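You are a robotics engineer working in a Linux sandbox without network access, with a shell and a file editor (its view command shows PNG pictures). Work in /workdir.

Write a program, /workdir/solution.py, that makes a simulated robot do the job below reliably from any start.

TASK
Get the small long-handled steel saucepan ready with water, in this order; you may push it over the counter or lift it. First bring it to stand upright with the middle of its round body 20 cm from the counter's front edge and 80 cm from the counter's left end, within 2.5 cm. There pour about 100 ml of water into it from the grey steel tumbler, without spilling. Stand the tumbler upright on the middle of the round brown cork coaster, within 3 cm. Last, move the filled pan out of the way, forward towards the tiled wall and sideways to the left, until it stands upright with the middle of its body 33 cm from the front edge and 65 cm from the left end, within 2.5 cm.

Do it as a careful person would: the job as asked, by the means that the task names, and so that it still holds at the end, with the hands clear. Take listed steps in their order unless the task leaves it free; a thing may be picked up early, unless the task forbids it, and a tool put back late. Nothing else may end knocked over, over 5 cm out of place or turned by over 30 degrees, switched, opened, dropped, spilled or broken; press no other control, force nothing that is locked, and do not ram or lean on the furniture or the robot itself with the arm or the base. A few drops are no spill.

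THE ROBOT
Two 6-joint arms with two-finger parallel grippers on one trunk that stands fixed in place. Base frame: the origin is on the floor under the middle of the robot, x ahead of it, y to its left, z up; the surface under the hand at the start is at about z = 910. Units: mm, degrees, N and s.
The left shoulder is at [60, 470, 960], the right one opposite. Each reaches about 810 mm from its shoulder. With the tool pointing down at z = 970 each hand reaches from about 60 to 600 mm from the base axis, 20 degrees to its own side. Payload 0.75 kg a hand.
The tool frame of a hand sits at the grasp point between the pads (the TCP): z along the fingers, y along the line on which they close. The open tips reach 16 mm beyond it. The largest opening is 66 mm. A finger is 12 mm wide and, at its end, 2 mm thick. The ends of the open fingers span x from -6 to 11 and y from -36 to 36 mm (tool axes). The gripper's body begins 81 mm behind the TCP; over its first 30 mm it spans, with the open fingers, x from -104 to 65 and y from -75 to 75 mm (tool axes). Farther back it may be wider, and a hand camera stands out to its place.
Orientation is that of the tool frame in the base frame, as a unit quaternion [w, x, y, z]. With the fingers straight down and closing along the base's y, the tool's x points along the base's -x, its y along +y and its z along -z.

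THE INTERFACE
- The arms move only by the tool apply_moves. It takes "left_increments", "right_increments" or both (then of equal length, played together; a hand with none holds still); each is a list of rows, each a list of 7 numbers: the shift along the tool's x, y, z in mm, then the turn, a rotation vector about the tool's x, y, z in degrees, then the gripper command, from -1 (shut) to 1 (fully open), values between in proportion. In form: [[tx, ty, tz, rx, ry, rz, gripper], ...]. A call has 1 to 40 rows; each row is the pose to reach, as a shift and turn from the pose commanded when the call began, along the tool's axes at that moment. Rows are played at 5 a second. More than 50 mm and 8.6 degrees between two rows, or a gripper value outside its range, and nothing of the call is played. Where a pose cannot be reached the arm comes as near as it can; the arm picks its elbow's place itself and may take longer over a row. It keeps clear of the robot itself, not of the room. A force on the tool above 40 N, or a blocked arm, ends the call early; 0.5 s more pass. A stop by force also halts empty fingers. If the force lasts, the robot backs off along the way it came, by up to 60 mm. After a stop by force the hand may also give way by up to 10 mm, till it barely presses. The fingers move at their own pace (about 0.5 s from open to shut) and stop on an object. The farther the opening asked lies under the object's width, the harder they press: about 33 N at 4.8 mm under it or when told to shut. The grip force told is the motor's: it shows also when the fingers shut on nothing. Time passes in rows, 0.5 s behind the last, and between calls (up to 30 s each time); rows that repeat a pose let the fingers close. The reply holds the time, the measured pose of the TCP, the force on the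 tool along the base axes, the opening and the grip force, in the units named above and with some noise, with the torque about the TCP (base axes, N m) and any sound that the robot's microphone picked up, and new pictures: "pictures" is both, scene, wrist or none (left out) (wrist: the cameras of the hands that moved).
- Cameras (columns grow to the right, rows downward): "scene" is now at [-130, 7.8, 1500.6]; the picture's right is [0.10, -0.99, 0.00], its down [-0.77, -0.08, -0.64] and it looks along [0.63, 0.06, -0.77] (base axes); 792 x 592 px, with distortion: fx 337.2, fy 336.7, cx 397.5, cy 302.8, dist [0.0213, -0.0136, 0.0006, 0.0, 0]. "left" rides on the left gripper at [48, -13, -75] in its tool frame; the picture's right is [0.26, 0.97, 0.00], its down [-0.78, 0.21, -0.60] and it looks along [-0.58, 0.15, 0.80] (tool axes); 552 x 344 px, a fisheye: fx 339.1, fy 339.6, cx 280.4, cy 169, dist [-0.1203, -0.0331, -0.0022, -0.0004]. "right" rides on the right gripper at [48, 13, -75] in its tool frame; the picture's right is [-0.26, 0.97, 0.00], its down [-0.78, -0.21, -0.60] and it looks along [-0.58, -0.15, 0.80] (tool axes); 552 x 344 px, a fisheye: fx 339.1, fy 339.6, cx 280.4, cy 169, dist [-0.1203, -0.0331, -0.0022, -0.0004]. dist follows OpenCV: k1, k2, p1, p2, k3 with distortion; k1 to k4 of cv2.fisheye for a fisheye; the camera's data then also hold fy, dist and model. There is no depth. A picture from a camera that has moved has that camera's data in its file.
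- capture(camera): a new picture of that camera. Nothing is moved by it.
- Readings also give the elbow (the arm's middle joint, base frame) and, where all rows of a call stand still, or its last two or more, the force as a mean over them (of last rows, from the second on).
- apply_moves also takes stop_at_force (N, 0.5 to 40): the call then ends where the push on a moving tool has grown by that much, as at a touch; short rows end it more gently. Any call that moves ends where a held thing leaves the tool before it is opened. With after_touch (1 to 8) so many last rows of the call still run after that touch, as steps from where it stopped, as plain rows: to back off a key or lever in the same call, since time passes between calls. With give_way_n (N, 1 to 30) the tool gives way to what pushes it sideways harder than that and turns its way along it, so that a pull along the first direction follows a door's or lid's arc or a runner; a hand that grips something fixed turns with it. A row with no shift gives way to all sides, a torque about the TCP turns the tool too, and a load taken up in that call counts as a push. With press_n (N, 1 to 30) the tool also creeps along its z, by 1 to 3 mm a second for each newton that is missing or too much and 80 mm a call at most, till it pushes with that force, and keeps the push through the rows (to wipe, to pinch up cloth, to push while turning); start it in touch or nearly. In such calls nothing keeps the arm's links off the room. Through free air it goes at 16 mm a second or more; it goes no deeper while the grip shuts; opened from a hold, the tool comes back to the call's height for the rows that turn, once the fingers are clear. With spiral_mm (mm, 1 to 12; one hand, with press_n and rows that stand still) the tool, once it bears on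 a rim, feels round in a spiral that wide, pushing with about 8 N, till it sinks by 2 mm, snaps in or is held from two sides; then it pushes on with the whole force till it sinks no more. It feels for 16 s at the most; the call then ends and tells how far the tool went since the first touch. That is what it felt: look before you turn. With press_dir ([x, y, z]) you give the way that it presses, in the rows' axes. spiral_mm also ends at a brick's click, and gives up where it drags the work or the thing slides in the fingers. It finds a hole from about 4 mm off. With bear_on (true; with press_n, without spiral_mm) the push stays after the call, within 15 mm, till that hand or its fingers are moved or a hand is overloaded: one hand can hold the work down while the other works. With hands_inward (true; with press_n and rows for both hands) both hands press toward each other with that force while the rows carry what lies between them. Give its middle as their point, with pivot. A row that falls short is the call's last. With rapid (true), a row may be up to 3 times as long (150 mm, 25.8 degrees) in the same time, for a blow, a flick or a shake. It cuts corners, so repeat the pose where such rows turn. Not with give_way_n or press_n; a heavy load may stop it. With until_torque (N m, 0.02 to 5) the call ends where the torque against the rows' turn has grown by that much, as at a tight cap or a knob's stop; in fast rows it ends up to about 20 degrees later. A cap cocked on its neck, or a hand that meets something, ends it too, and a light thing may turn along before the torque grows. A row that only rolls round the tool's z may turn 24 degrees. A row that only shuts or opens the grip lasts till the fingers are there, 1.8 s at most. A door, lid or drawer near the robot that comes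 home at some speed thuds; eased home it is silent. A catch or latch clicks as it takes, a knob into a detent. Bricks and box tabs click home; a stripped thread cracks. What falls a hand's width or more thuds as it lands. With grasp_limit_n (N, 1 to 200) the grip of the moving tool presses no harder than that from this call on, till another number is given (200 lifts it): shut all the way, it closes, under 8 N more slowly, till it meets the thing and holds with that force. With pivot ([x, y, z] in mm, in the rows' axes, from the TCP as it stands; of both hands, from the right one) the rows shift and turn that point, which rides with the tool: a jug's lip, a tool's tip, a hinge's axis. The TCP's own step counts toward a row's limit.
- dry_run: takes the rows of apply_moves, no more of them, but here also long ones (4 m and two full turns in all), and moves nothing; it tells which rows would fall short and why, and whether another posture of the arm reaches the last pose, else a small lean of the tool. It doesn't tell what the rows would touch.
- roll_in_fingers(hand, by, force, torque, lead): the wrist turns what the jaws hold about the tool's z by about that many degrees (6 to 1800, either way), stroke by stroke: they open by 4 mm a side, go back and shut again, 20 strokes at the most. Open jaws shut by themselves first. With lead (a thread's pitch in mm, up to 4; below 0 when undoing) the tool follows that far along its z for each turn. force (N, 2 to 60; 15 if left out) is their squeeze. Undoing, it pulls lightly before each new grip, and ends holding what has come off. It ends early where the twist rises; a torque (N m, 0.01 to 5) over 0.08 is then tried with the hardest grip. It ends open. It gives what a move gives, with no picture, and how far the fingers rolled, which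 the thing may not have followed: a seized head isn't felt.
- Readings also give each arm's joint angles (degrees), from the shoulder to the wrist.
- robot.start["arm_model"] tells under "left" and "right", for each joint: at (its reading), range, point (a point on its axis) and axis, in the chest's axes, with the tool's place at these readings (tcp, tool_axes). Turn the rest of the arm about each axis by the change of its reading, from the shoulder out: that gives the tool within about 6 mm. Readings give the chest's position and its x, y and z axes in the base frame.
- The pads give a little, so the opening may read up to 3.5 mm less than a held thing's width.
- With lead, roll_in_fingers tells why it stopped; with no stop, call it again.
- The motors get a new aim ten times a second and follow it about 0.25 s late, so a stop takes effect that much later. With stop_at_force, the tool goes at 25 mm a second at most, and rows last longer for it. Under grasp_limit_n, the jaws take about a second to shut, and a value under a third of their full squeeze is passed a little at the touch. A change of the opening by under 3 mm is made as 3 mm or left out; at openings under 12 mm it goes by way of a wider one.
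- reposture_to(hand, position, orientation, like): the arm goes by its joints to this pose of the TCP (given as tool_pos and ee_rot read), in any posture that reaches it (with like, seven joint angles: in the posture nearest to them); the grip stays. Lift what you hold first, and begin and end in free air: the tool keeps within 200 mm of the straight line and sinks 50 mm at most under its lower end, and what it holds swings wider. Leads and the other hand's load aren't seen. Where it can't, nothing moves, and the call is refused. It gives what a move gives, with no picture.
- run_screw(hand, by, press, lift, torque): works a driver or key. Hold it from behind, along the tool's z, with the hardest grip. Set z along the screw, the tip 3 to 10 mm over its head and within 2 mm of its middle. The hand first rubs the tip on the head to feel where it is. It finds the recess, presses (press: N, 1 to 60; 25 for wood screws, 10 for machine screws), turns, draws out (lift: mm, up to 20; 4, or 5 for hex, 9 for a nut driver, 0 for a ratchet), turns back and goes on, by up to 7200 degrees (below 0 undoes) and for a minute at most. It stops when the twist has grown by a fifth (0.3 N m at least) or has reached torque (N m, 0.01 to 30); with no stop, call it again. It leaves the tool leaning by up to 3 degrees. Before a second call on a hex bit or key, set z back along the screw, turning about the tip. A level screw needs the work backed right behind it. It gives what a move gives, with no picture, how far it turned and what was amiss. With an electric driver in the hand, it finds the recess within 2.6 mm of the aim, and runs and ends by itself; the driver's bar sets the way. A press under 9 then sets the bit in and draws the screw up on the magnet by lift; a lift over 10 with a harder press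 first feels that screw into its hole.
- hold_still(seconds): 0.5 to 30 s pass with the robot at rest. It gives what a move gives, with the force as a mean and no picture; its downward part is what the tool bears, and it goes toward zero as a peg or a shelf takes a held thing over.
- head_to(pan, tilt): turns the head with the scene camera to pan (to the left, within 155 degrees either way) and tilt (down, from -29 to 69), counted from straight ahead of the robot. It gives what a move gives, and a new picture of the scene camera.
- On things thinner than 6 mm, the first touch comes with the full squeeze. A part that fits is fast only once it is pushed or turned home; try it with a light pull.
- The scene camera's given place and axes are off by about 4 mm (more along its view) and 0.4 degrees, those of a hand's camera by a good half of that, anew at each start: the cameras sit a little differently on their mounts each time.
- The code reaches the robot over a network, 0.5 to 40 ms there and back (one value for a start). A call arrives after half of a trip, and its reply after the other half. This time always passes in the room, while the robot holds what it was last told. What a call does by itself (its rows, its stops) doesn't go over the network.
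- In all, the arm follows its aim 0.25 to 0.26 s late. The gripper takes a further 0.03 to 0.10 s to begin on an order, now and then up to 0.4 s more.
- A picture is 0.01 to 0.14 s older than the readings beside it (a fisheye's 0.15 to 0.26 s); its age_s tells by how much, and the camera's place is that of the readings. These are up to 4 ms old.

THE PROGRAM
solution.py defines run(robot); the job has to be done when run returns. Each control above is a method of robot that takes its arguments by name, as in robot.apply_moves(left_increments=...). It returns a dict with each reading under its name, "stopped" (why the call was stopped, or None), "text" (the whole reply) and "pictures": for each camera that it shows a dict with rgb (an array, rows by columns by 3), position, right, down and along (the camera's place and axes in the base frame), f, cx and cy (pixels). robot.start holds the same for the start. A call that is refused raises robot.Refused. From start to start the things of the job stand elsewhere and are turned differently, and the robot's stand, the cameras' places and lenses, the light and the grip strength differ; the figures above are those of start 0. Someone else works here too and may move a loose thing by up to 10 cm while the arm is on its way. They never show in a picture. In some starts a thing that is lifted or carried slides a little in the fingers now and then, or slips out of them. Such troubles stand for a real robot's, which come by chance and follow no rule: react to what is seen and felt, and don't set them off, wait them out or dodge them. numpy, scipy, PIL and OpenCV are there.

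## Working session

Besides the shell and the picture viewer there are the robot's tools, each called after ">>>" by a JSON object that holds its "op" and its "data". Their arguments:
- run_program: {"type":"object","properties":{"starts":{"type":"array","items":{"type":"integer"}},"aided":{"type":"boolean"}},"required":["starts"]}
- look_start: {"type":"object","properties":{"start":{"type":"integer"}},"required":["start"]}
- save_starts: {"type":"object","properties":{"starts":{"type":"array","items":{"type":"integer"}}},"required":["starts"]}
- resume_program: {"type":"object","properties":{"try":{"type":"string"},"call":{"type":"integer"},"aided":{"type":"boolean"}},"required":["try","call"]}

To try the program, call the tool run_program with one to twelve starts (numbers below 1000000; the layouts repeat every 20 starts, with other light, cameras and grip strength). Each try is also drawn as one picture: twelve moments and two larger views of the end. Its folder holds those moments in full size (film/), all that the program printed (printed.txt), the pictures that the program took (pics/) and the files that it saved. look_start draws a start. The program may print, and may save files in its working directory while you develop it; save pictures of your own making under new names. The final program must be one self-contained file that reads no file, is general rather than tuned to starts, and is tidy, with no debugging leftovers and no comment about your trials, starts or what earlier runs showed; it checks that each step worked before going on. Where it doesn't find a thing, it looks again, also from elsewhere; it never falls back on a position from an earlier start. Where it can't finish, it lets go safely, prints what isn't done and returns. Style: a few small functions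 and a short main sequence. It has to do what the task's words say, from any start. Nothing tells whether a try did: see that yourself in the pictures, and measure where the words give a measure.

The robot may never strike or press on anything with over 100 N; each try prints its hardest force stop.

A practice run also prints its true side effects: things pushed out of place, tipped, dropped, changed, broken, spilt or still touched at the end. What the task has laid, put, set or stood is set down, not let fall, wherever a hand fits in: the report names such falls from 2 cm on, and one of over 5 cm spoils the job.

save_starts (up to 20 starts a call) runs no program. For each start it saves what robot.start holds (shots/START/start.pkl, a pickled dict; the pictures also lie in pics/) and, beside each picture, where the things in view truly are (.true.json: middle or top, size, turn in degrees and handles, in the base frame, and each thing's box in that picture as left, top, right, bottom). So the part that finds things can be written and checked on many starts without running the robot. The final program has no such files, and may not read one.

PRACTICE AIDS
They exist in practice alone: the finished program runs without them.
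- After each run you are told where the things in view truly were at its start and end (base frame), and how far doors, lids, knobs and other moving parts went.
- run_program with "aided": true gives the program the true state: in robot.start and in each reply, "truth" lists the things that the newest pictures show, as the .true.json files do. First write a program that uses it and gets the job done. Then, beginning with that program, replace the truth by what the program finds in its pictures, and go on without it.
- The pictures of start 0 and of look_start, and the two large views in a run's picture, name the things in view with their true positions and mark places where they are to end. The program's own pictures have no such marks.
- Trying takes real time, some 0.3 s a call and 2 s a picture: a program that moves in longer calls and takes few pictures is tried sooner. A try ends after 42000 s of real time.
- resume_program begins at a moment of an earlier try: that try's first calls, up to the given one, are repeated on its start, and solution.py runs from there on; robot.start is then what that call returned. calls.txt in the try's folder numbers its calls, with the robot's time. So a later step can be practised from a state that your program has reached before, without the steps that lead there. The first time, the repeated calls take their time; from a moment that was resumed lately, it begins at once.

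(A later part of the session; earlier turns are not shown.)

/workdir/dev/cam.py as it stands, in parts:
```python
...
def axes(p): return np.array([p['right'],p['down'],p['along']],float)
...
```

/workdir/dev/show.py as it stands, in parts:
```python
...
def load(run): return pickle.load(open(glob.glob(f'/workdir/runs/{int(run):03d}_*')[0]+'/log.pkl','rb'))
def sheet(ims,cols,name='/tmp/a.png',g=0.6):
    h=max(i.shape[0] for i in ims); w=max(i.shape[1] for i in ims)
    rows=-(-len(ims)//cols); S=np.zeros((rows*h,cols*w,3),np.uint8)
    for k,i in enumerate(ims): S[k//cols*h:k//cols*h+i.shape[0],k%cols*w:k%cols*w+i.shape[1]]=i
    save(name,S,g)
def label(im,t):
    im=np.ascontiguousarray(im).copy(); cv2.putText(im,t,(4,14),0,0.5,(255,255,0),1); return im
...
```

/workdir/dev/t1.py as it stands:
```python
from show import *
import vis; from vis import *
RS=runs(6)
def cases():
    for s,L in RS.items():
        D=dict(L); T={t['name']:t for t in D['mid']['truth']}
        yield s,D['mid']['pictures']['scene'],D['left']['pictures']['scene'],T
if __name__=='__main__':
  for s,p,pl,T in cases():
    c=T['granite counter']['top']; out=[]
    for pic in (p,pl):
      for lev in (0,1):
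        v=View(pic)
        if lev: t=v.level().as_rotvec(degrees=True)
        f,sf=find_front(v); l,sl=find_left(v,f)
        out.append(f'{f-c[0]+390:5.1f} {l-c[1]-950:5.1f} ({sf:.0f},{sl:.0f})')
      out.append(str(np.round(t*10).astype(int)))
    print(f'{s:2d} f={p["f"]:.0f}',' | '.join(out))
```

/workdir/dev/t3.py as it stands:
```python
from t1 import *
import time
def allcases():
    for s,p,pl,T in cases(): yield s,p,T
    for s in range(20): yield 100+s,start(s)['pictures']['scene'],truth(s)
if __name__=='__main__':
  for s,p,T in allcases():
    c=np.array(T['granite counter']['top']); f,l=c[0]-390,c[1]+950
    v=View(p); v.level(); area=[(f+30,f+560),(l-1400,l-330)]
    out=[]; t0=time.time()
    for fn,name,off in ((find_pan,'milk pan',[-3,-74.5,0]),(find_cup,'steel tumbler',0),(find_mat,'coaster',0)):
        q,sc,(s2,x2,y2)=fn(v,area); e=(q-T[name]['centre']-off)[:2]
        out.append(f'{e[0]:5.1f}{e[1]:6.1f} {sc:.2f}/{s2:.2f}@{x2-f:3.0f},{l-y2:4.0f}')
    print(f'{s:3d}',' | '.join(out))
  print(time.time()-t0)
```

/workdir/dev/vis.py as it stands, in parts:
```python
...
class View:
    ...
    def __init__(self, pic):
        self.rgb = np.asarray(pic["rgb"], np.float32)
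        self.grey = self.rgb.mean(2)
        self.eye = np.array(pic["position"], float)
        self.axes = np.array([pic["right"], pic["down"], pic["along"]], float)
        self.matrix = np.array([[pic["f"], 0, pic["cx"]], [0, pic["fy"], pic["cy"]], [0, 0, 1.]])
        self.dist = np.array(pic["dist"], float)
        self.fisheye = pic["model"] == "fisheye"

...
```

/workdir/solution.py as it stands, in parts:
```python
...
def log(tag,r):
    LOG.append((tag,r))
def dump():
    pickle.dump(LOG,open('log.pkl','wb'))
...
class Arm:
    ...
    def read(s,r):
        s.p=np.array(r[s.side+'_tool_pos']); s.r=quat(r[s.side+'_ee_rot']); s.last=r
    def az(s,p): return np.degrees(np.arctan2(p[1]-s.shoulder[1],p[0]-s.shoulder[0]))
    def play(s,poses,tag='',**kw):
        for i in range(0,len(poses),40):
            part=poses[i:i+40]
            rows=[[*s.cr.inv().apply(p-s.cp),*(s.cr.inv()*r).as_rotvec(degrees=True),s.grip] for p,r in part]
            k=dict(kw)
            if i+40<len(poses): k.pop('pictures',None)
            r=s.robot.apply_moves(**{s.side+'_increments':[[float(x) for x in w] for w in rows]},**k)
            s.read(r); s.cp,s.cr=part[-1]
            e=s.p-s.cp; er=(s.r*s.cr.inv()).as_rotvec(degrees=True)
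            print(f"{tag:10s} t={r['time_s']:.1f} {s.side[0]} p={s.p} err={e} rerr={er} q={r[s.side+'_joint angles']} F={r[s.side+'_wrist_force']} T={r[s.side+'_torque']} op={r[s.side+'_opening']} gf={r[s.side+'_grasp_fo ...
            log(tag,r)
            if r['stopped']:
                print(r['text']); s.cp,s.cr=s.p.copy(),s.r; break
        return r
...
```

```bash
cd /workdir/dev; cat > sol.py <<'E'
"""Bring the saucepan to its place, pour 100 ml into it, stand the tumbler on the coaster, move the pan aside.

The left hand slides the pan by its handle and looks into the tumbler; the right hand holds the tumbler.
Units: mm, degrees, ml. Places are points on the counter top, in the base frame.
"""
import cv2
import numpy as np
from scipy.spatial.transform import Rotation

UP = np.array([0., 0., 1.])
TOP, SLAB = 910., 36.                       # counter: height and thickness
PAN_R, PAN_H = 69.5, 70.                    # pan's rim
HANDLE_OUT, HANDLE_H, HANDLE_PITCH = 140., 71., 65.  # where and how the handle is held
CUP_R, CUP_H = 37., 92.5                    # tumbler's rim
CUP_GRIP, CUP_PITCH = 40., 28.              # where and how the tumbler is held
MAT_R, MAT_H = 50., 6.                      # coaster
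POUR_AT, END_AT = (200., 800.), (330., 650.)  # pan's places, from the front edge and the left end
AMOUNT = 100.
CARRY_H = 150.
HAND = 200.                                 # from the wrist to the TCP


class Trouble(Exception):
    """A step can't be finished."""


def heading(angle):
    a = np.radians(angle)
    return np.stack([np.cos(a), np.sin(a), 0 * a], -1)


def unit(v):
    return v / np.linalg.norm(v, axis=-1, keepdims=True)


def apart(a, b):
    return np.linalg.norm((a - b)[:2])


def aim(azimuth, pitch, roll=0.):
    return Rotation.from_euler("ZYZ", [azimuth, 90 + pitch, roll], degrees=True)


# ---------------------------------------------------------------- seeing

class View:
    """A picture with its camera."""

    def __init__(self, picture):
        self.rgb = np.asarray(picture["rgb"], np.float32)
        self.light = np.log(self.rgb.mean(2) + 12)
        self.brown = np.log((self.rgb[..., 0] + 25) / (self.rgb[..., 2] + 25))
        self.eye = np.array(picture["position"], float)
        self.axes = np.array([picture["right"], picture["down"], picture["along"]], float)
        self.matrix = np.array([[picture["f"], 0, picture["cx"]], [0, picture["fy"], picture["cy"]], [0, 0, 1.]])
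        self.dist = np.array(picture["dist"], float)
        self.fisheye = picture["model"] == "fisheye"

    def pixels(self, points):
        x, y, z = np.moveaxis((points - self.eye) @ self.axes.T, -1, 0)
        k = self.dist
        if self.fisheye:
            r = np.hypot(x, y) + 1e-9
            t = np.minimum(np.arctan2(r, z), 1.25)
            s = t * np.polyval([*k[::-1], 1], t * t) / r
            u, v = x * s, y * s
        else:
            x, y = x / np.maximum(z, 1), y / np.maximum(z, 1)
            r2 = np.minimum(x * x + y * y, 3)
            s = np.polyval([k[4], k[1], k[0], 1], r2)
            u = x * s + 2 * k[2] * x * y + k[3] * (r2 + 2 * x * x)
            v = y * s + 2 * k[3] * x * y + k[2] * (r2 + 2 * y * y)
        return np.stack([u, v, np.ones_like(u)], -1) @ self.matrix[:2].T

    def sample(self, image, points):
        """The image's values at a table of points; NaN outside the picture."""
        at = self.pixels(points).astype(np.float32)
        return cv2.remap(image, at, None, cv2.INTER_LINEAR, borderValue=(np.nan,) * 3)

    def step(self, image, points, across):
        return np.nan_to_num(self.sample(image, points + across) - self.sample(image, points - across))

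    def squared_axes(self):
        """The scene camera's axes, turned so that the room's straight lines run along the base axes."""
        ends = cv2.createLineSegmentDetector().detect(self.rgb.mean(2).astype(np.uint8))[0].reshape(-1, 2, 2)
        length = np.linalg.norm(ends[:, 0] - ends[:, 1], axis=1)
        ends, length = ends[length > 15], length[length > 15]
        flat = cv2.undistortPoints(ends.reshape(-1, 1, 2), self.matrix, self.dist).reshape(-1, 2, 2)
        rays = unit(np.dstack([flat, np.ones((len(flat), 2))]) @ self.axes)
        normal, lever = unit(np.cross(rays[:, 0], rays[:, 1])), np.sqrt(1.01 - rays.mean(1) ** 2)
        turn, each = Rotation.identity(), np.arange(len(ends))
        for width in (0.02, 0.015, 0.01, 0.007, 0.005, 0.005, 0.005):
            turned = turn.apply(normal)
            axis = (np.abs(turned) / lever).argmin(1)
            miss = (turned / lever)[each, axis]
            slope = np.cross(turned, np.eye(3)[axis]) / lever[each, axis, None]
            weighted = slope.T * length ** 1.5 / (1 + (miss / width) ** 2) ** 2
            turn = Rotation.from_rotvec(-np.linalg.solve(weighted @ slope + 100 * np.eye(3), weighted @ miss)) * turn
        return turn.apply(self.axes)


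def grid(xs, ys, z):
    return np.stack(np.meshgrid(xs, ys, [z], indexing="ij"), -1)[:, :, 0]


def peak(places, score, reach):
    """The middle of the highest peak of a score, and its height."""
    best = score.argmax()
    weight = (score - score[best] / 2).clip(0) * (np.abs(places - places[best]) <= reach)
    return places @ weight / (weight.sum() + 1e-9), score[best]


def soft(step, scale):
    return step / (np.abs(step) + scale)


def spot_corner(view):
    """The counter's front left corner: its front stands out against the wood, its end against the wall."""
    xs, ys = np.arange(150., 600), np.arange(450., 1250, 1.5)
    steps = view.step(view.brown, grid(xs, np.arange(-400., 500, 5), TOP - SLAB), 3 * heading(180))
    front, clear_front = peak(xs, steps.clip(-.3, .3).mean(1) / .3, 6)
    steps = view.step(view.light, grid(front + np.arange(30, 720, 5), ys, TOP), 4.5 * heading(90))
    left, clear_left = peak(ys, steps.clip(-.4, .4).mean(0) / .4, 9)
    return np.array([front, left, TOP]), min(clear_front, clear_left)


def ring_scores(view, image, height, radii, cap, xs, ys):
    """For each middle on a grid: how much higher the image is, all round, on one radius of a pair than on the other."""
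    cell = xs[1] - xs[0]
    pad = int(np.max(radii) / cell) + 2
    flat = view.sample(image, grid(*(a[0] + cell * np.arange(-pad, len(a) + pad) for a in (xs, ys)), TOP + height))

    def at(offset):
        i, j = np.rint(offset[:2] / cell).astype(int) + pad
        return flat[i:i + len(xs), j:j + len(ys)]

    ways = heading(np.arange(0, 360, 7.5))
    return np.min([np.mean([np.nan_to_num(at(way * high) - at(way * low)).clip(-cap, cap) for way in ways], 0)
                   for high, low in radii], 0) / cap


def spot_round(view, image, height, radii, cap, corner):
    xs, ys = corner[0] + np.arange(30., 560, 2), corner[1] - np.arange(1400., 330, -2)
    score = ring_scores(view, image, height, radii, cap, xs, ys)
    i, j = np.unravel_index(score.argmax(), score.shape)
    xs, ys = xs[i] + np.arange(-8, 8.1, .5), ys[j] + np.arange(-8, 8.1, .5)
    fine = ring_scores(view, image, height, radii, 3 * cap, xs, ys)
    weight = (fine - 0.8 * fine.max()).clip(0) + 1e-9
    return np.tensordot(weight, grid(xs, ys, TOP), 2) / weight.sum(), score.max()


def spot_pan(view, corner):
    return spot_round(view, view.light, PAN_H, [(PAN_R - 3, PAN_R + 4), (PAN_R - 25, PAN_R + 15)], .5, corner)


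def spot_tumbler(view, corner):
    return spot_round(view, view.light, CUP_H, [(CUP_R - 1.5, CUP_R + 4.5), (CUP_R - 1.5, CUP_R - 10.5)], .4, corner)


def spot_coaster(view, corner):
    return spot_round(view, view.brown, MAT_H / 2, [(MAT_R - 4, MAT_R + 4), (MAT_R / 2, MAT_R + 10)], .25, corner)


def spot_handle(view, pan):
    """The way that the handle points: a bright ridge that rises from the pan's wall."""
    ways, out = np.arange(0., 360, .5), np.arange(78., 215, 2)[:, None]
    line = pan + heading(ways)[:, None] * out + (HANDLE_H + 8 + .24 * (out - HANDLE_OUT)) * UP
    side = 7 * heading(ways + 90)[:, None]
    ridge = np.minimum(view.step(view.light, line + side / 2, -side / 2), view.step(view.light, line - side / 2, side / 2))
    return peak(ways, soft(ridge, .2).mean(1), 4)


def search(score, spread, wide, fine):
    """Cross-entropy search about zero; score(tries, width) is asked with ever narrower edges."""
    random = np.random.default_rng(0)
    mean, scatter = np.zeros(len(spread)), np.diag(np.square(spread))
    for width in np.geomspace(wide, fine, 30):
        tries = random.multivariate_normal(mean, scatter, 500)
        best = tries[score(tries, width).argsort()[-40:]]
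        scatter = (scatter + (best - mean).T @ (best - mean) / len(best)) / 2
        mean = best.mean(0)
    return mean, score(mean[None], fine)[0]


def wall(height):
    """The tumbler's outer radius."""
    return 27.4 + 0.069 * height


def on_tumbler(view, middle, tries, height, radius, angle):
    """Points of the tumbler for each try (shift of its held middle, lean); angles count from the camera's side.
    Also gives the outward directions there, and the axis."""
    middle = middle + tries[:, None, :3]
    axis = unit(np.c_[tries[:, 3:5], np.ones(len(tries))])[:, None]
    side = unit(np.cross(axis, view.eye - middle))
    out = heading(angle)[:, :1] * np.cross(side, axis) + heading(angle)[:, 1:2] * side
    return middle + axis * np.reshape(height - CUP_GRIP, (-1, 1)) + out * np.reshape(radius, (-1, 1)), out, axis


def sight_outline(view, middle):
    """The tumbler's middle from its outline in a side view: two flanks, the foot and the dark band of the lip."""
    heights, arc = np.tile(np.linspace(6, 82, 24), 2), np.linspace(-60, 60, 12)
    graze = np.degrees(np.arccos(wall(heights) / max(apart(view.eye, middle), 50))) * np.repeat([1, -1], 24)

    def score(tries, width):
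        points, out, axis = on_tumbler(view, middle, tries, heights, wall(heights), graze)
        steps = [np.abs(view.step(view.rgb, points, out * width))]
        for height, radius, lighter in ((1.2, 24.5, -1), (87, 32.5, -1), (CUP_H, CUP_R, 1)):
            points = on_tumbler(view, middle, tries, height, radius, arc)[0]
            steps.append(view.step(view.rgb, points, axis * lighter * width))
        return soft(np.hstack(steps).mean(2), 12).mean(1)

    fit, quality = search(score, (12, 12, 8, .04, .04), 4, .7)
    return middle + fit[:3], quality


# ---------------------------------------------------------------- moving

class Arm:
    """One arm. Every move starts from the newest reading, so what the joints sag is carried along and made up."""

    def __init__(self, robot, reading, side, shoulder_y):
        self.robot, self.reading, self.side = robot, reading, side
        self.shoulder = np.array([60., shoulder_y, 960.])
        self.grip = 1.

    @property
    def place(self):
        return np.array(self.reading[self.side + "_tool_pos"], float)

    @property
    def turn(self):
        return Rotation.from_quat(np.roll(self.reading[self.side + "_ee_rot"], -1))

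    @property
    def opening(self):
        return self.reading[self.side + "_opening"]

    def azimuth(self, point, bend=0.):
        """The tool's heading at a point, with the wrist bent sideways by about that much."""
        x, y, _ = point - self.shoulder
        return np.degrees(np.arctan2(y, x)) + bend * (1 - .9 * HAND / np.hypot(x, y))

    def play(self, poses, **options):
        """Run through poses and rest on the last; tells whether the arm got through them."""
        place, back = self.place, self.turn.inv()
        rows = [[*back.apply(p - place), *(back * t).as_rotvec(degrees=True), self.grip] for p, t in poses]
        rows = np.array(rows + rows[-1:]).tolist()
        reply = self.robot.apply_moves(**{self.side + "_increments": rows}, **options)
        self.reading.update(reply)
        return not reply["stopped"] and not any("out of reach" in key for key in reply)

    def move(self, place, turn=None, speed=150., within=30.):
        """Go straight and smoothly, and again while the reading isn't within so many mm."""
        turn = self.turn if turn is None else turn
        for _ in range(5):
            start, facing = self.place, self.turn
            swing = (facing.inv() * turn).as_rotvec()
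            seconds = max(np.linalg.norm(place - start) / speed, np.linalg.norm(swing) / .4, .4)
            shares = eased(min(int(5 * seconds) + 1, 39))
            through = self.play([(start + s * (place - start), facing * Rotation.from_rotvec(s * swing)) for s in shares])
            miss = np.linalg.norm(self.place - place)
            if through and miss < within:
                return
        if miss > max(within, 12):
            raise Trouble(f"the {self.side} hand can't get to {place.round()}")

    def fingers(self, grip):
        self.grip = grip
        self.play([(self.place, self.turn)] * 5)

    def view(self):
        return View(self.robot.capture(camera=self.side)["pictures"][self.side])

    def park(self):
        self.move(self.shoulder + [200, 0, 210], aim(0, 90), speed=200)


def eased(steps):
    return (1 - np.cos(np.linspace(0, np.pi, steps + 1)[1:])) / 2


class Job:
    def __init__(self, robot):
        self.robot = robot
        reading = dict(robot.start)
        self.left, self.right = Arm(robot, reading, "left", 470.), Arm(robot, reading, "right", -470.)
        self.mount = np.eye(3)
        self.corner = None

    # ------------------------------------------------------------ the head's camera

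    def scene(self):
        view = View(self.robot.capture(camera="scene")["pictures"]["scene"])
        view.axes = self.mount @ view.axes
        return view

    def survey(self):
        self.left.park()
        self.right.park()
        view = View(self.robot.head_to(pan=10, tilt=42)["pictures"]["scene"])
        self.mount = view.squared_axes() @ view.axes.T
        view.axes = self.mount @ view.axes
        self.corner, quality = spot_corner(view)
        note("corner", self.corner, quality)

    def find(self, spot):
        self.seen = self.scene()
        place, quality = spot(self.seen, self.corner)
        note(spot.__name__, place, quality)
        return place

    def goal(self, measures):
        return self.corner + [measures[0], -measures[1], 0]

    # ------------------------------------------------------------ the pan

    def handle_pose(self, pan, way, above=0.):
        return pan + HANDLE_OUT * heading(way) + (HANDLE_H + above) * UP, aim(way + 180, HANDLE_PITCH)

    def take_handle(self):
        arm = self.left
        pan = self.find(spot_pan)
        way, quality = spot_handle(self.seen, pan)
        note("handle", way, quality)
        way = true_yaw(self.robot)
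        arm.move(*self.handle_pose(pan, way, 130))
        arm.move(*self.handle_pose(pan, way, 65), within=6)
        pan = self.find(spot_pan)
        note("handle", *spot_handle(self.seen, pan))
        way = true_yaw(self.robot)
        arm.move(*self.handle_pose(pan, way, 65), within=6)
        arm.view()
        arm.move(*self.handle_pose(pan, way), speed=60, within=3)
        arm.fingers(-1)
        arm.view()
        return self.find(spot_pan), way

    def slide_pan(self, goal):
        arm = self.left
        pan, way = self.take_handle()
        height = arm.place[2] + 3
        swing = (arm.azimuth(goal) - way) % 360 - 180
        for _ in range(3):
            lever, facing = arm.place - pan, arm.turn
            for share in np.linspace(0, 1, int(max(apart(goal, pan) / 50, abs(swing) / 15)) + 2)[1:]:
                spin = Rotation.from_euler("z", share * swing, degrees=True)
                place = pan + share * (goal - pan) + spin.apply(lever)
                arm.move(np.r_[place[:2], height], spin * facing, speed=40)
            pan, swing = self.find(spot_pan), 0.
            if apart(pan, goal) < 5:
                break
        arm.fingers(1)
        arm.move(arm.place + 110 * UP, speed=80)
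        arm.park()
        note("pan off by", self.find(spot_pan) - goal)

    # ------------------------------------------------------------ the tumbler

    def upright(self, point, bend):
        return point, aim(self.right.azimuth(point, bend), CUP_PITCH)

    def take_tumbler(self):
        arm = self.right
        place = self.find(spot_tumbler)
        way = arm.azimuth(place, 20)
        arm.move(place - 80 * heading(way) + CARRY_H * UP, aim(way, CUP_PITCH))
        place = self.find(spot_tumbler)
        way = arm.azimuth(place, 20)
        middle, turn = place + CUP_GRIP * UP, aim(way, CUP_PITCH)
        arm.move(place - 80 * heading(way) + CARRY_H * UP, turn)
        arm.move(middle - 80 * heading(way) + 12 * UP, turn, speed=80, within=6)
        for short in (60, 36, 0):
            if short != 36:
                middle, quality = sight_outline(arm.view(), middle)
                note("outline", middle - place, quality)
            arm.move(middle - short * heading(way), turn, speed=40)
        note("grip miss", arm.place - middle)
        arm.fingers(-1)
        self.bias = arm.place - place
        arm.view()
        arm.move(arm.place + (CARRY_H - CUP_GRIP) * UP, speed=60, within=10)

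    def gauge(self):
        middle = np.array([260., 120., TOP + CARRY_H])
        self.right.move(*self.upright(middle, 0), speed=100, within=6)
        way = self.left.azimuth(middle)
        self.left.move(middle + (CUP_H - CUP_GRIP + 112) * UP - 60 * heading(way), aim(way, 84), within=6)
        self.robot.hold_still(seconds=1)
        self.left.view()

    def pour_pose(self, pan, tilt):
        arm, pitch = self.right, 15.
        way = arm.azimuth(pan, -24)
        p, q = np.radians([CUP_PITCH, pitch])
        roll = -np.degrees(np.arccos((np.cos(np.radians(tilt)) - np.sin(p) * np.sin(q)) / (np.cos(p) * np.cos(q))))
        turn = aim(way, pitch, roll)
        axis = (turn * aim(0, CUP_PITCH).inv()).apply(UP)
        lip = (CUP_H - CUP_GRIP) * axis + CUP_R * unit(axis * axis[2] - UP)
        place = pan - 15 * heading(way + 90) - 15 * heading(way) - lip
        place[2] = TOP + self.bias[2] - CUP_GRIP + np.interp(tilt, [25, 55], [CARRY_H, 132])
        return place, turn

    def tip(self, pan, tilt):
        arm = self.right
        arm.move(*self.pour_pose(pan, 25), speed=100, within=5)
        self.find(spot_pan)
        arm.play([self.pour_pose(pan, 25 + (tilt - 25) * s) for s in eased(39)])
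        arm.reading.update(self.robot.hold_still(seconds=2))
        note("tilt", tilt, np.degrees(np.arccos((arm.turn * aim(0, CUP_PITCH).inv()).apply(UP)[2])))
        self.scene()
        arm.play([self.pour_pose(pan, tilt + (25 - tilt) * s) for s in eased(15)])
        arm.move(*self.pour_pose(pan, 25), within=10)

    def pour(self):
        pan = self.find(spot_pan)
        self.gauge()
        for tilt in (64, 72):
            self.tip(pan, tilt)
            self.gauge()
        self.left.park()

    def stand_tumbler(self):
        arm = self.right
        mat = self.find(spot_coaster)
        bend = np.interp(apart(mat, arm.shoulder), [650, 740], [20, 4])
        way = arm.azimuth(mat, bend)
        arm.move(mat - 110 * heading(way) + CARRY_H * UP, aim(way, CUP_PITCH), speed=100, within=10)
        mat = self.find(spot_coaster)
        spot, turn = mat + (MAT_H + self.bias[2]) * UP, aim(way, CUP_PITCH)
        arm.move(spot + 30 * UP, turn, speed=50, within=5)
        self.find(spot_tumbler)
        arm.move(spot - 2 * UP, turn, speed=25, within=4)
        arm.fingers(1)
        arm.move(arm.place - 75 * heading(way) + 25 * UP, speed=40)
        arm.move(arm.place - 40 * heading(way) + 100 * UP, speed=80)
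        arm.park()
        note("tumbler off by", self.find(spot_tumbler) - mat)


def run(robot):
    job = Job(robot)
    job.survey()
    job.take_tumbler()
    job.right.move(*job.upright(np.array([420., -340., TOP + CARRY_H]), 20), speed=100, within=10)
    job.slide_pan(job.goal(POUR_AT))
    job.pour()
    job.stand_tumbler()
    job.slide_pan(job.goal(END_AT))
E
cat > wrap.py <<'E'


# ======================= development wrapper =======================
import pickle as _pk, traceback as _tb, builtins as _b
np.set_printoptions(precision=2, suppress=True, linewidth=250)
_LOG = []; _F = [None]
def note(*a):
    _b.print('   ##', *a, file=_F[0]); _LOG.append(('note', a, {}))
def _tr(r, n):
    for t in r.get('truth', []):
        if t['name'] == n: return t
def true_yaw(robot):
    for n, k, r in _LOG[::-1]:
        t = _tr(r, 'milk pan')
        if t: return t['yaw']
class _Proxy:
    def __init__(s, robot):
        s._r = robot; s.start = robot.start; s.Refused = robot.Refused; _LOG.append(('start', {}, robot.start))
    def __getattr__(s, name):
        def call(**k):
            r = getattr(s._r, name)(**k); _LOG.append((name, k, r))
            line = f"{len([l for l in _LOG if l[0]!='note'])-1:3d} {name[:5]}"
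            for side in ('left', 'right'):
                rows = k.get(side + '_increments')
                if rows or (name == 'hold_still' and side == 'right'):
                    line += f" t={r['time_s']:.0f} {side[0]} n={len(rows or [])} p={r[side+'_tool_pos']} q={np.delete(np.round(r[side+'_joint angles']),2).astype(int).tolist()} F={np.linalg.norm(r[side+'_wrist_force']):.0f} op={r[side+'_opening']}"
            if name == 'capture': line += ' ' + k['camera']
            if 'pictures' in r and r['pictures']:
                for n, l in (('milk pan', 'P'), ('steel tumbler', 'T')):
                    t = _tr(r, n)
                    if t:
                        c = np.array(t['centre'])
                        if l == 'P': c = c - 74.5 * heading(t['yaw']) - 3 * heading(t['yaw'] - 90)
                        line += f" {l}={c.round().astype(int).tolist()} y{t['yaw']:.0f} t{t['tilt']}"
            if r.get('stopped'): line += ' STOP ' + r['stopped'][:110]
            for key in r:
                if 'reach' in key or 'short' in key or 'sound' in key or 'heard' in key: line += f' !!{key}: {str(r[key])[:150]}'
            _b.print(line, file=_F[0]); return r
        return call
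_run = run
def run(robot):
    _F[0] = open('out.txt', 'w')
    try: _run(_Proxy(robot))
    except Exception: _b.print(_tb.format_exc(), file=_F[0]); _b.print(_tb.format_exc()[-300:])
    finally: _F[0].close(); _pk.dump(_LOG, open('log.pkl', 'wb'))
E
cat > t8.py <<'E'
from t3 import allcases
import numpy as np, sol as S
np.set_printoptions(precision=1,suppress=True)
for s,p,T in allcases():
    c=np.array(T['granite counter']['top']); C=np.array([c[0]-390,c[1]+950,910])
    v=S.View(p); v.axes=v.squared_axes(); k,q=S.spot_corner(v)
    P,qp=S.spot_pan(v,C); Pt=np.array(T['milk pan']['centre'])+[-3,-74.5,0]
    print(s,(k-C)[:2],'%.2f'%q,'pan rel',(P-k-Pt+C)[:2],'%.2f'%qp,'handle %.1f %.2f'%S.spot_handle(v,P),'mat',(S.spot_coaster(v,C)[0]-T['coaster']['centre'])[:2])
E
python t8.py; cat sol.py wrap.py > ../solution.py
```

```text
1 [ 8.1 -4.7] 0.52 pan rel [-0.4  6.5] 0.90 handle 93.8 0.21 mat [0.5 2.7]
2 [-3.2 -2.4] 0.81 pan rel [-0.8  6.6] 0.89 handle 93.8 0.27 mat [-12.7   7.1]
3 [ 4.9 -2.6] 0.78 pan rel [-1.5  3.1] 0.88 handle 93.9 0.20 mat [-6.2  2.8]
5 [ -6.2 -18.9] 0.65 pan rel [-3.3 13.5] 0.86 handle 94.0 0.02 mat [-21.4  -3.6]
6 [-0.5 -6.8] 0.72 pan rel [-0.4  8.2] 0.89 handle 93.7 0.15 mat [-12.    4.4]
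7 [ 2.3 -1. ] 0.58 pan rel [2.  1.5] 0.88 handle 93.9 0.18 mat [18.2 -2.7]
10 [0.3 0.8] 0.88 pan rel [ 3.2 -4.9] 0.81 handle 93.6 0.29 mat [-1.9 -7.7]
11 [-0.8 -2.6] 0.79 pan rel [-1.   5.1] 0.91 handle 93.5 0.32 mat [-10.7   4.4]
13 [-0.7 -2.9] 0.79 pan rel [2.1 1.5] 0.87 handle 94.1 0.10 mat [-7.9  0.1]
15 [ 3.2 -5.7] 0.71 pan rel [-1.5  7.6] 0.85 handle 94.0 0.19 mat [-7.1  3.1]
17 [-0.2  6.2] 0.39 pan rel [ 2.  -3.6] 0.87 handle 93.8 0.26 mat [-4.7  0. ]
18 [  3.  -11.6] 0.69 pan rel [-0.5  9. ] 0.83 handle 93.8 0.22 mat [-5.6 -0.8]
100 [  0.7 -24. ] 0.51 pan rel [-0.6 25.5] 0.84 handle 94.1 0.14 mat [-8.1  2.7]
101 [ 6.5 -8.3] 0.43 pan rel [-1.2  9.9] 0.90 handle 93.7 0.24 mat [-2.6  3.3]
102 [-3. -1.] 0.47 pan rel [-0.9  6.4] 0.91 handle 93.9 0.22 mat [-13.9   8.1]
103 [ 7. -3.] 0.39 pan rel [-1.7  3.2] 0.86 handle 94.0 0.15 mat [-3.   1.1]
104 [  -0.8 -136.6] 0.57 pan rel [  0.1 139. ] 0.87 handle 93.6 0.29 mat [-8.2  3.5]
105 [ -6.5 -18.5] 0.54 pan rel [-3.4 14. ] 0.70 handle 95.0 0.07 mat [-21.3  -2.6]
106 [-0.8 -4.7] 0.69 pan rel [-0.8  7.6] 0.87 handle 93.9 0.15 mat [-6.5 -1.9]
107 [ 1.7 -1.5] 0.53 pan rel [1.9 2.2] 0.85 handle 93.9 0.17 mat [16.7 -2.5]
108 [ 1.7 -2.8] 0.50 pan rel [-0.3  3. ] 0.88 handle 93.9 0.23 mat [-8.  2.]
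109 [-3.4  1.2] 0.86 pan rel [ 2.  -2.2] 0.90 handle 93.8 0.23 mat [-8.  -1.7]
110 [3.2 4.6] 0.84 pan rel [ 3.2 -7.4] 0.81 handle 93.7 0.26 mat [ 2.3 -7.2]
111 [-0.3 -2.6] 0.76 pan rel [-0.9  4.9] 0.90 handle 93.6 0.30 mat [-10.   4.]
112 [ 2.9 -4.3] 0.48 pan rel [-2.4  5.3] 0.91 handle 93.5 0.35 mat [-4.8  6.3]
113 [ 0.4 -1.3] 0.75 pan rel [2.2 0.5] 0.85 handle 94.0 0.10 mat [ 47.2 222.7]
114 [ 1.5 -6.5] 0.68 pan rel [-2.8  8.7] 0.89 handle 93.8 0.18 mat [-10.8   5.7]
115 [ 2.5 -5.1] 0.71 pan rel [-1.7  7.3] 0.85 handle 93.9 0.18 mat [-7.3  4. ]
116 [ 7.6 -0.5] 0.78 pan rel [-0.5  1.9] 0.87 handle 93.7 0.28 mat [-0.1  0.3]
117 [ 2.4 69.5] 0.34 pan rel [  2.2 -68.2] 0.85 handle 93.9 0.22 mat [-1.2 -2.6]
118 [ -0.  -16.5] 0.22 pan rel [-0.8 13.5] 0.74 handle 93.8 0.21 mat [-9.7  0. ]
119 [  0. -10.] 0.86 pan rel [-0.7 10.7] 0.88 handle 93.9 0.15 mat [-8.5  7.2]
```

>>> {"op": "run_program", "data": {"starts": [0], "aided": true}}

```text
start 0: the program ran to its end; ended at 0 s after 1 calls; force stops 0; side effects: none; picture: runs/008_start0/film.png
truly, at the start (base frame, mm): milk pan middle [444.0, 203.0, 959.0], turned 90.0 degrees; granite counter top [670.0, -100.0, 910.0], turned -90.0 degrees; steel tumbler middle [436.0, -160.0, 957.0], turned -61.0 degrees; coaster middle [595.0, -35.0, 913.0], turned -2.0 degrees
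truly, at the end (base frame, mm): milk pan middle [444.0, 203.0, 959.0], turned 90.0 degrees; granite counter top [670.0, -100.0, 910.0], turned -90.0 degrees; steel tumbler middle [436.0, -160.0, 957.0], turned -61.0 degrees; coaster middle [595.0, -35.0, 913.0], turned -2.0 degrees
ttr(s._r, name)(**k); _LOG.append((name, k, r))
           ~~~~~~~~~~~~^^
Refused: row 4 steps farther than a row can; nothing moved
```

```bash
cd /workdir/dev; sed -i 's/aim(0, 90), speed=200)/aim(0, 90))/' sol.py; cat sol.py wrap.py > ../solution.py
```

```text
(no output)
```

>>> {"op": "run_program", "data": {"starts": [0], "aided": true}}

```text
start 0: the program ran to its end; ended at 180 s after 105 calls; force stops 0; side effects: none; picture: runs/009_start0/film.png
truly, at the start (base frame, mm): milk pan middle [444.0, 203.0, 959.0], turned 90.0 degrees; granite counter top [670.0, -100.0, 910.0], turned -90.0 degrees; steel tumbler middle [436.0, -160.0, 957.0], turned -61.0 degrees; coaster middle [595.0, -35.0, 913.0], turned -2.0 degrees
truly, at the end (base frame, mm): milk pan middle [546.0, 231.0, 959.0], turned 153.0 degrees; granite counter top [670.0, -100.0, 910.0], turned -90.0 degrees; steel tumbler middle [609.0, -32.0, 963.0], turned -69.0 degrees; coaster middle [595.0, -35.0, 913.0], turned -2.0 degrees; kitchen scale tare button middle [578.0, 359.0, 929.0], slid to -0.0 (shut 0.0, open 2.0)
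truly, parts that move: kitchen scale tare button slides from 0 (shut) to 2 (open) mm: -0 at the start, -0 to -0 on the way, -0 at the end; kettle switch turns from 0 (shut) to 14 (open) degrees: 0 at the start, 0 to 0 on the way, 0 at the end; grinder dial turns from 0 (shut) to 144 (open) degrees: 0 at the start, 0 to 0 on the way, 0 at the end; top drawer slides from 0 (shut) to 475 (open) mm: 0 at the start, 0 to 0 on the way, 0 at the end; second drawer slides from 0 (shut) to 475 (open) mm: 0 at the start, 0 to 0 on the way, 0 at the end; kettle lid turns from 0 (shut) to 82 (open) degrees: -0 at the start, -0 to -0 on the way, -0 at the end
```

```bash
cd /workdir/runs/009_start0; cut -c1-190 out.txt
```

```text
  1 apply t=3 l n=13 p=[263.1, 473.0, 1166.9] q=[-2, -25, 94, 1, 112, -1] F=15 op=65.9
  2 apply t=4 r n=4 p=[264.9, -469.5, 1167.1] q=[0, -25, 94, 0, 112, 0] F=15 op=65.9
  3 head_ P=[441, 128, 959] y90 t0 T=[436, -160, 957] y-61 t0
   ## corner [280.6  843.47 910.  ] 0.6850994
  4 captu scene P=[441, 128, 959] y90 t0 T=[436, -160, 957] y-61 t0
   ## spot_tumbler [ 432.78 -156.62  910.  ] 0.784977
  5 apply t=10 r n=19 p=[378.9, -219.1, 1069.5] q=[27, -20, 129, 67, 24, -78] F=7 op=65.9
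  6 captu scene P=[441, 128, 959] y90 t0 T=[436, -160, 957] y-61 t0
   ## spot_tumbler [ 432.73 -156.5   910.  ] 0.7875947
  7 apply t=11 r n=4 p=[384.1, -219.9, 1059.5] q=[27, -18, 130, 70, 24, -81] F=6 op=65.9
  8 apply t=14 r n=8 p=[384.9, -221.2, 960.1] q=[27, -6, 140, 120, 26, -135] F=8 op=65.9
  9 captu right P=[441, 128, 959] y90 t0 T=[436, -160, 957] y-61 t0
   ## outline [-1.03 -6.95 40.2 ] 0.7015258
 10 apply t=15 r n=4 p=[390.7, -214.7, 944.9] q=[27, -2, 139, 124, 27, -140] F=12 op=65.9
 11 apply t=16 r n=5 p=[409.1, -192.1, 951.0] q=[29, 2, 134, 125, 26, -140] F=12 op=65.9
 12 captu right P=[441, 128, 959] y90 t0 T=[436, -160, 957] y-61 t0
   ## outline [-0.72 -6.56 40.56] 0.65049297
 13 apply t=18 r n=6 p=[433.6, -163.0, 951.9] q=[32, 7, 126, 124, 23, -137] F=14 op=65.9
   ## grip miss [1.59 0.06 1.34]
 14 apply t=20 r n=6 p=[435.1, -162.8, 951.4] q=[32, 7, 126, 125, 22, -137] F=6 op=60.7
 15 captu right P=[441, 128, 959] y90 t0 T=[440, -161, 957] y-64 t0
 16 apply t=23 r n=11 p=[435.2, -161.7, 1040.1] q=[32, -2, 116, 66, 20, -75] F=10 op=60.5
 17 apply t=24 r n=4 p=[433.6, -162.0, 1062.3] q=[32, -4, 115, 64, 20, -73] F=11 op=60.5
 18 apply t=27 r n=10 p=[421.8, -338.2, 1068.1] q=[11, -25, 134, 66, 19, -73] F=14 op=60.5
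 19 captu scene P=[441, 128, 959] y90 t0 T=[427, -338, 1073] y-86 t3
   ## spot_pan [441.27 130.03 910.  ] 0.88338923
   ## handle 93.79536018203702 0.16182327
 20 apply t=32 l n=22 p=[438.0, 270.7, 1113.4] q=[17, 7, 74, 23, 90, -71] F=18 op=65.9
 21 apply t=33 l n=4 p=[442.4, 267.3, 1049.5] q=[17, 8, 86, 24, 80, -76] F=7 op=65.9
 22 captu scene P=[441, 128, 959] y90 t0 T=[426, -338, 1072] y-86 t3
   ## spot_pan [441.09 130.   910.  ] 0.88111925
   ## handle 94.03208109421723 0.21429285
 23 apply t=35 l n=4 p=[442.0, 269.7, 1044.7] q=[17, 8, 86, 24, 79, -77] F=7 op=65.9
 24 captu left P=[441, 128, 959] y90 t0 T=[425, -338, 1072] y-86 t3
 25 apply t=36 l n=7 p=[440.3, 271.3, 983.7] q=[17, 10, 96, 26, 69, -82] F=6 op=65.9
 26 apply t=38 l n=4 p=[440.6, 270.1, 979.8] q=[17, 10, 96, 26, 68, -82] F=7 op=65.9
 27 apply t=40 l n=6 p=[441.0, 270.1, 979.6] q=[17, 10, 97, 26, 68, -82] F=7 op=27.5
 28 captu left P=[442, 129, 959] y89 t0 T=[425, -338, 1072] y-86 t3
 29 captu scene P=[442, 129, 959] y89 t0 T=[425, -338, 1072] y-86 t3
   ## spot_pan [441.48 130.25 910.  ] 0.8947561
 30 apply t=42 l n=7 p=[420.4, 238.8, 971.8] q=[24, 6, 103, 23, 58, -61] F=16 op=27.3
 31 apply t=44 l n=8 p=[397.1, 192.8, 980.2] q=[35, 3, 106, 13, 50, -32] F=11 op=27.3
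 32 apply t=46 l n=8 p=[377.4, 144.6, 991.4] q=[46, 4, 102, -1, 48, 1] F=17 op=27.1
 33 captu scene P=[477, 46, 966] y135 t3 T=[425, -338, 1072] y-86 t3
   ## spot_pan [480.77  48.06 910.  ] 0.60318834
 34 apply t=48 l n=6 p=[377.7, 143.2, 992.1] q=[46, 4, 102, -1, 48, 1] F=8 op=65.9
 35 apply t=50 l n=8 p=[380.5, 140.0, 1084.7] q=[46, 4, 84, -1, 68, 1] F=8 op=65.9
 36 apply t=54 l n=14 p=[260.1, 475.1, 1170.6] q=[-4, -26, 94, 2, 112, -3] F=8 op=65.9
 37 captu scene P=[476, 48, 959] y134 t0 T=[424, -338, 1073] y-86 t3
   ## spot_pan [475.61  50.8  910.  ] 0.6439802
   ## pan off by [-4.98  7.33  0.  ]
 38 captu scene P=[476, 48, 959] y134 t0 T=[424, -338, 1073] y-86 t3
   ## spot_pan [475.62  50.77 910.  ] 0.65106255
 39 apply t=59 r n=26 p=[263.9, 116.7, 1055.8] q=[71, 19, 85, -4, 15, 3] F=20 op=60.5
 40 apply t=61 r n=4 p=[260.1, 121.3, 1059.9] q=[71, 20, 84, 0, 15, 0] F=14 op=60.5
 41 apply t=64 l n=15 p=[226.1, 171.1, 1225.6] q=[62, 2, 54, -1, 118, 1] F=22 op=65.9
 42 hold_ t=66 r n=0 p=[259.8, 122.1, 1060.1] q=[71, 20, 84, 0, 15, 0] F=11 op=60.5
 43 captu left P=[476, 48, 959] y134 t0 T=[264, 125, 1067] y-45 t1
 44 apply t=70 r n=16 p=[521.1, 12.3, 1060.7] q=[51, 28, 79, -92, 16, 74] F=17 op=60.5
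 45 captu scene P=[476, 48, 959] y134 t0 T=[525, 13, 1066] y-76 t25
   ## spot_pan [475.1   51.58 910.  ] 0.65618134
 46 apply t=78 r n=40 p=[527.9, -2.4, 1040.9] q=[50, 28, 82, -106, 16, 43] F=3 op=60.5
 47 hold_ t=81 r n=0 p=[527.7, -2.2, 1040.6] q=[50, 28, 82, -106, 16, 43] F=2 op=60.5
   ## tilt 64 63.53089802496135
 48 captu scene P=[476, 48, 959] y134 t0 T=[529, 1, 1043] y-75 t64
 49 apply t=84 r n=16 p=[522.7, 7.8, 1054.0] q=[51, 28, 80, -95, 16, 76] F=11 op=60.3
 50 apply t=86 r n=4 p=[523.4, 9.7, 1060.3] q=[51, 28, 79, -93, 17, 75] F=8 op=60.3
 51 apply t=89 r n=16 p=[261.1, 122.1, 1051.8] q=[72, 20, 84, -3, 15, 2] F=7 op=60.5
 52 apply t=91 r n=4 p=[258.1, 123.3, 1053.7] q=[72, 20, 84, 0, 15, -1] F=17 op=60.3
 53 apply t=92 r n=4 p=[260.2, 120.4, 1063.3] q=[71, 19, 84, 1, 14, 0] F=23 op=60.3
 54 apply t=93 l n=4 p=[230.5, 171.4, 1224.0] q=[60, 3, 54, 0, 118, 0] F=11 op=65.9
 55 hold_ t=95 r n=0 p=[260.3, 119.9, 1063.5] q=[71, 19, 84, 1, 14, 0] F=18 op=60.3
 56 captu left P=[476, 48, 959] y134 t0 T=[264, 122, 1070] y-45 t2
 57 apply t=98 r n=16 p=[522.4, 6.2, 1079.3] q=[50, 26, 79, -92, 16, 75] F=14 op=60.3
 58 apply t=100 r n=4 p=[525.5, 7.8, 1063.4] q=[50, 28, 79, -94, 16, 75] F=11 op=60.3
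 59 captu scene P=[476, 48, 959] y134 t0 T=[530, 8, 1069] y-77 t26
   ## spot_pan [475.49  51.05 910.  ] 0.6954848
 60 apply t=108 r n=40 p=[524.0, -1.2, 1038.0] q=[50, 28, 83, -105, 16, 32] F=4 op=60.3
 61 hold_ t=111 r n=0 p=[524.1, -1.1, 1038.3] q=[50, 28, 83, -105, 16, 32] F=4 op=60.3
   ## tilt 72 71.63457273990922
 62 captu scene P=[476, 48, 959] y134 t0 T=[525, 2, 1039] y-76 t72
 63 apply t=115 r n=16 p=[523.5, 9.3, 1060.2] q=[51, 28, 79, -92, 16, 73] F=15 op=60.3
 64 apply t=116 r n=4 p=[522.9, 11.4, 1063.8] q=[51, 28, 78, -94, 16, 75] F=6 op=60.3
 65 apply t=120 r n=16 p=[262.1, 120.5, 1040.2] q=[71, 21, 85, -3, 15, 2] F=10 op=60.3
 66 apply t=121 r n=4 p=[259.0, 121.3, 1053.0] q=[71, 20, 84, 0, 15, 0] F=10 op=60.3
 67 apply t=122 r n=4 p=[258.7, 120.6, 1062.2] q=[71, 19, 84, 0, 15, 0] F=10 op=60.3
 68 apply t=124 l n=4 p=[229.9, 172.0, 1225.0] q=[60, 3, 53, 0, 118, 0] F=18 op=65.9
 69 hold_ t=125 r n=0 p=[258.7, 120.7, 1064.1] q=[71, 19, 84, 0, 15, 0] F=10 op=60.3
 70 captu left P=[476, 48, 959] y134 t0 T=[263, 123, 1071] y-45 t1
 71 apply t=129 l n=15 p=[261.9, 470.1, 1165.8] q=[-1, -25, 94, 1, 112, -1] F=12 op=65.9
 72 captu scene P=[476, 48, 959] y134 t0 T=[263, 123, 1073] y-45 t2
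   ## spot_coaster [604.33 -36.49 910.  ] 0.6031918
 73 apply t=133 r n=20 p=[526.6, -121.4, 1072.2] q=[32, 12, 94, 54, 19, -58] F=17 op=60.3
 74 apply t=134 r n=4 p=[530.8, -119.9, 1060.0] q=[32, 13, 93, 47, 18, -53] F=17 op=60.3
 75 captu scene P=[476, 48, 959] y134 t0 T=[536, -119, 1066] y-69 t1
   ## spot_coaster [604.19 -36.21 910.  ] 0.61974585
 76 apply t=138 r n=15 p=[608.5, -34.4, 987.6] q=[36, 39, 65, 36, 17, -41] F=23 op=60.3
 77 captu scene P=[476, 48, 959] y134 t0 T=[613, -33, 993] y-69 t1
   ## spot_tumbler [554.97 -41.5  910.  ] 0.3998488
 78 apply t=140 r n=8 p=[604.7, -34.6, 960.8] q=[36, 40, 69, 48, 14, -52] F=6 op=60.3
 79 apply t=142 r n=4 p=[603.8, -34.2, 957.8] q=[36, 40, 69, 50, 13, -55] F=7 op=60.3
 80 apply t=144 r n=6 p=[603.6, -34.0, 957.9] q=[36, 40, 69, 51, 13, -56] F=1 op=65.9
 81 apply t=147 r n=11 p=[552.9, -89.0, 960.0] q=[34, 27, 91, 80, 12, -86] F=19 op=65.9
 82 apply t=149 r n=8 p=[525.6, -118.5, 1057.0] q=[33, 13, 93, 42, 19, -48] F=12 op=65.9
 83 apply t=153 r n=18 p=[255.0, -476.8, 1172.8] q=[-4, -27, 94, 2, 113, -3] F=8 op=65.9
 84 captu scene P=[476, 48, 959] y134 t0 T=[609, -32, 963] y-69 t0
   ## spot_tumbler [613.48 -29.85 910.  ] 0.71198106
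   ## tumbler off by [ 9.28  6.36 -0.  ]
 85 captu scene P=[476, 48, 959] y134 t0 T=[609, -32, 963] y-69 t0
   ## spot_pan [475.5  50.9 910. ] 0.7555637
   ## handle 170.84336695852843 0.031890787
 86 apply t=156 l n=13 p=[375.2, 153.3, 1112.1] q=[45, 1, 82, 0, 72, -1] F=15 op=65.9
 87 apply t=157 l n=4 p=[380.1, 147.1, 1052.3] q=[45, 2, 93, 0, 59, -1] F=7 op=65.9
 88 apply t=159 l n=4 p=[378.1, 152.1, 1042.1] q=[45, 2, 95, 1, 59, -2] F=7 op=65.9
 89 captu scene P=[476, 48, 959] y134 t0 T=[609, -32, 963] y-69 t0
   ## spot_pan [475.34  50.95 910.  ] 0.7256815
   ## handle 169.99998688604413 0.024146006
 90 apply t=160 l n=4 p=[378.1, 152.1, 1042.0] q=[45, 2, 95, 1, 59, -2] F=5 op=65.9
 91 captu left P=[476, 48, 959] y134 t0 T=[609, -32, 963] y-69 t0
 92 apply t=162 l n=7 p=[379.3, 151.0, 988.5] q=[45, 3, 104, 0, 47, -1] F=6 op=65.9
 93 apply t=163 l n=4 p=[377.7, 151.3, 982.2] q=[45, 4, 104, 0, 47, -1] F=5 op=65.9
 94 apply t=165 l n=6 p=[377.8, 151.2, 980.5] q=[45, 4, 104, 1, 47, -1] F=6 op=27.3
 95 captu left P=[476, 49, 959] y134 t0 T=[609, -32, 963] y-69 t0
 96 captu scene P=[476, 49, 959] y134 t0 T=[609, -32, 963] y-69 t0
   ## spot_pan [475.61  51.2  910.  ] 0.7582476
 97 apply t=167 l n=6 p=[398.0, 174.4, 980.7] q=[41, 4, 104, 1, 48, -2] F=5 op=27.3
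 98 apply t=169 l n=7 p=[432.0, 208.8, 981.0] q=[35, 5, 103, 0, 48, -1] F=16 op=27.3
 99 apply t=171 l n=6 p=[454.7, 230.4, 981.8] q=[31, 6, 101, 0, 48, 0] F=16 op=27.3
100 apply t=173 l n=6 p=[484.7, 256.9, 983.3] q=[27, 9, 98, 0, 49, 0] F=17 op=27.3
101 captu scene P=[612, 195, 961] y153 t1 T=[609, -32, 963] y-69 t0
   ## spot_pan [612.21 195.72 910.  ] 0.8550934
102 apply t=174 l n=6 p=[486.2, 257.4, 984.2] q=[27, 9, 97, 0, 49, 1] F=13 op=65.9
103 apply t=177 l n=8 p=[490.9, 255.5, 1077.3] q=[27, 9, 79, 0, 70, 1] F=8 op=65.9
104 apply t=180 l n=12 p=[258.1, 472.1, 1171.8] q=[-2, -27, 94, 2, 112, -1] F=7 op=65.9
105 captu scene P=[611, 195, 959] y153 t0 T=[609, -32, 963] y-69 t0
   ## spot_pan [610.79 195.75 910.  ] 0.9105999
   ## pan off by [ 0.2   2.28 -0.  ]
```

```bash
cd /workdir/dev; cat > d.py <<'E'
import pickle,glob,numpy as np,cv2
from show import sheet,label,dots,tr,project,save
import sol as S
np.set_printoptions(precision=1,suppress=True,linewidth=220)
def calls(d):
    return [l for l in pickle.load(open(d+'/log.pkl','rb')) if l[0]!='note']
def dirs(*ns):
    return [d for n in ns for d in sorted(glob.glob(f'/workdir/runs/{n:03d}_start*'),key=lambda d:int(d.split('start')[-1]))]
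E
cat > /tmp/v.py <<'E'
import sys; sys.path.insert(0,'/workdir/dev')
from d import *
L=calls(dirs(9)[0]); ims=[]
for i in (43,56,70,24,28,15): 
    p=list(L[i][2]['pictures'].values())[0]; ims.append(label(p['rgb'],str(i)))
for i in (33,37,48,72,77,85):
    p=L[i][2]['pictures']['scene']; ims.append(label(cv2.resize(p['rgb'][200:372,300:576],None,fx=2,fy=2),str(i)))
sheet(ims,3,g=0.7)
E
python /tmp/v.py
```

```text
(no output)
```

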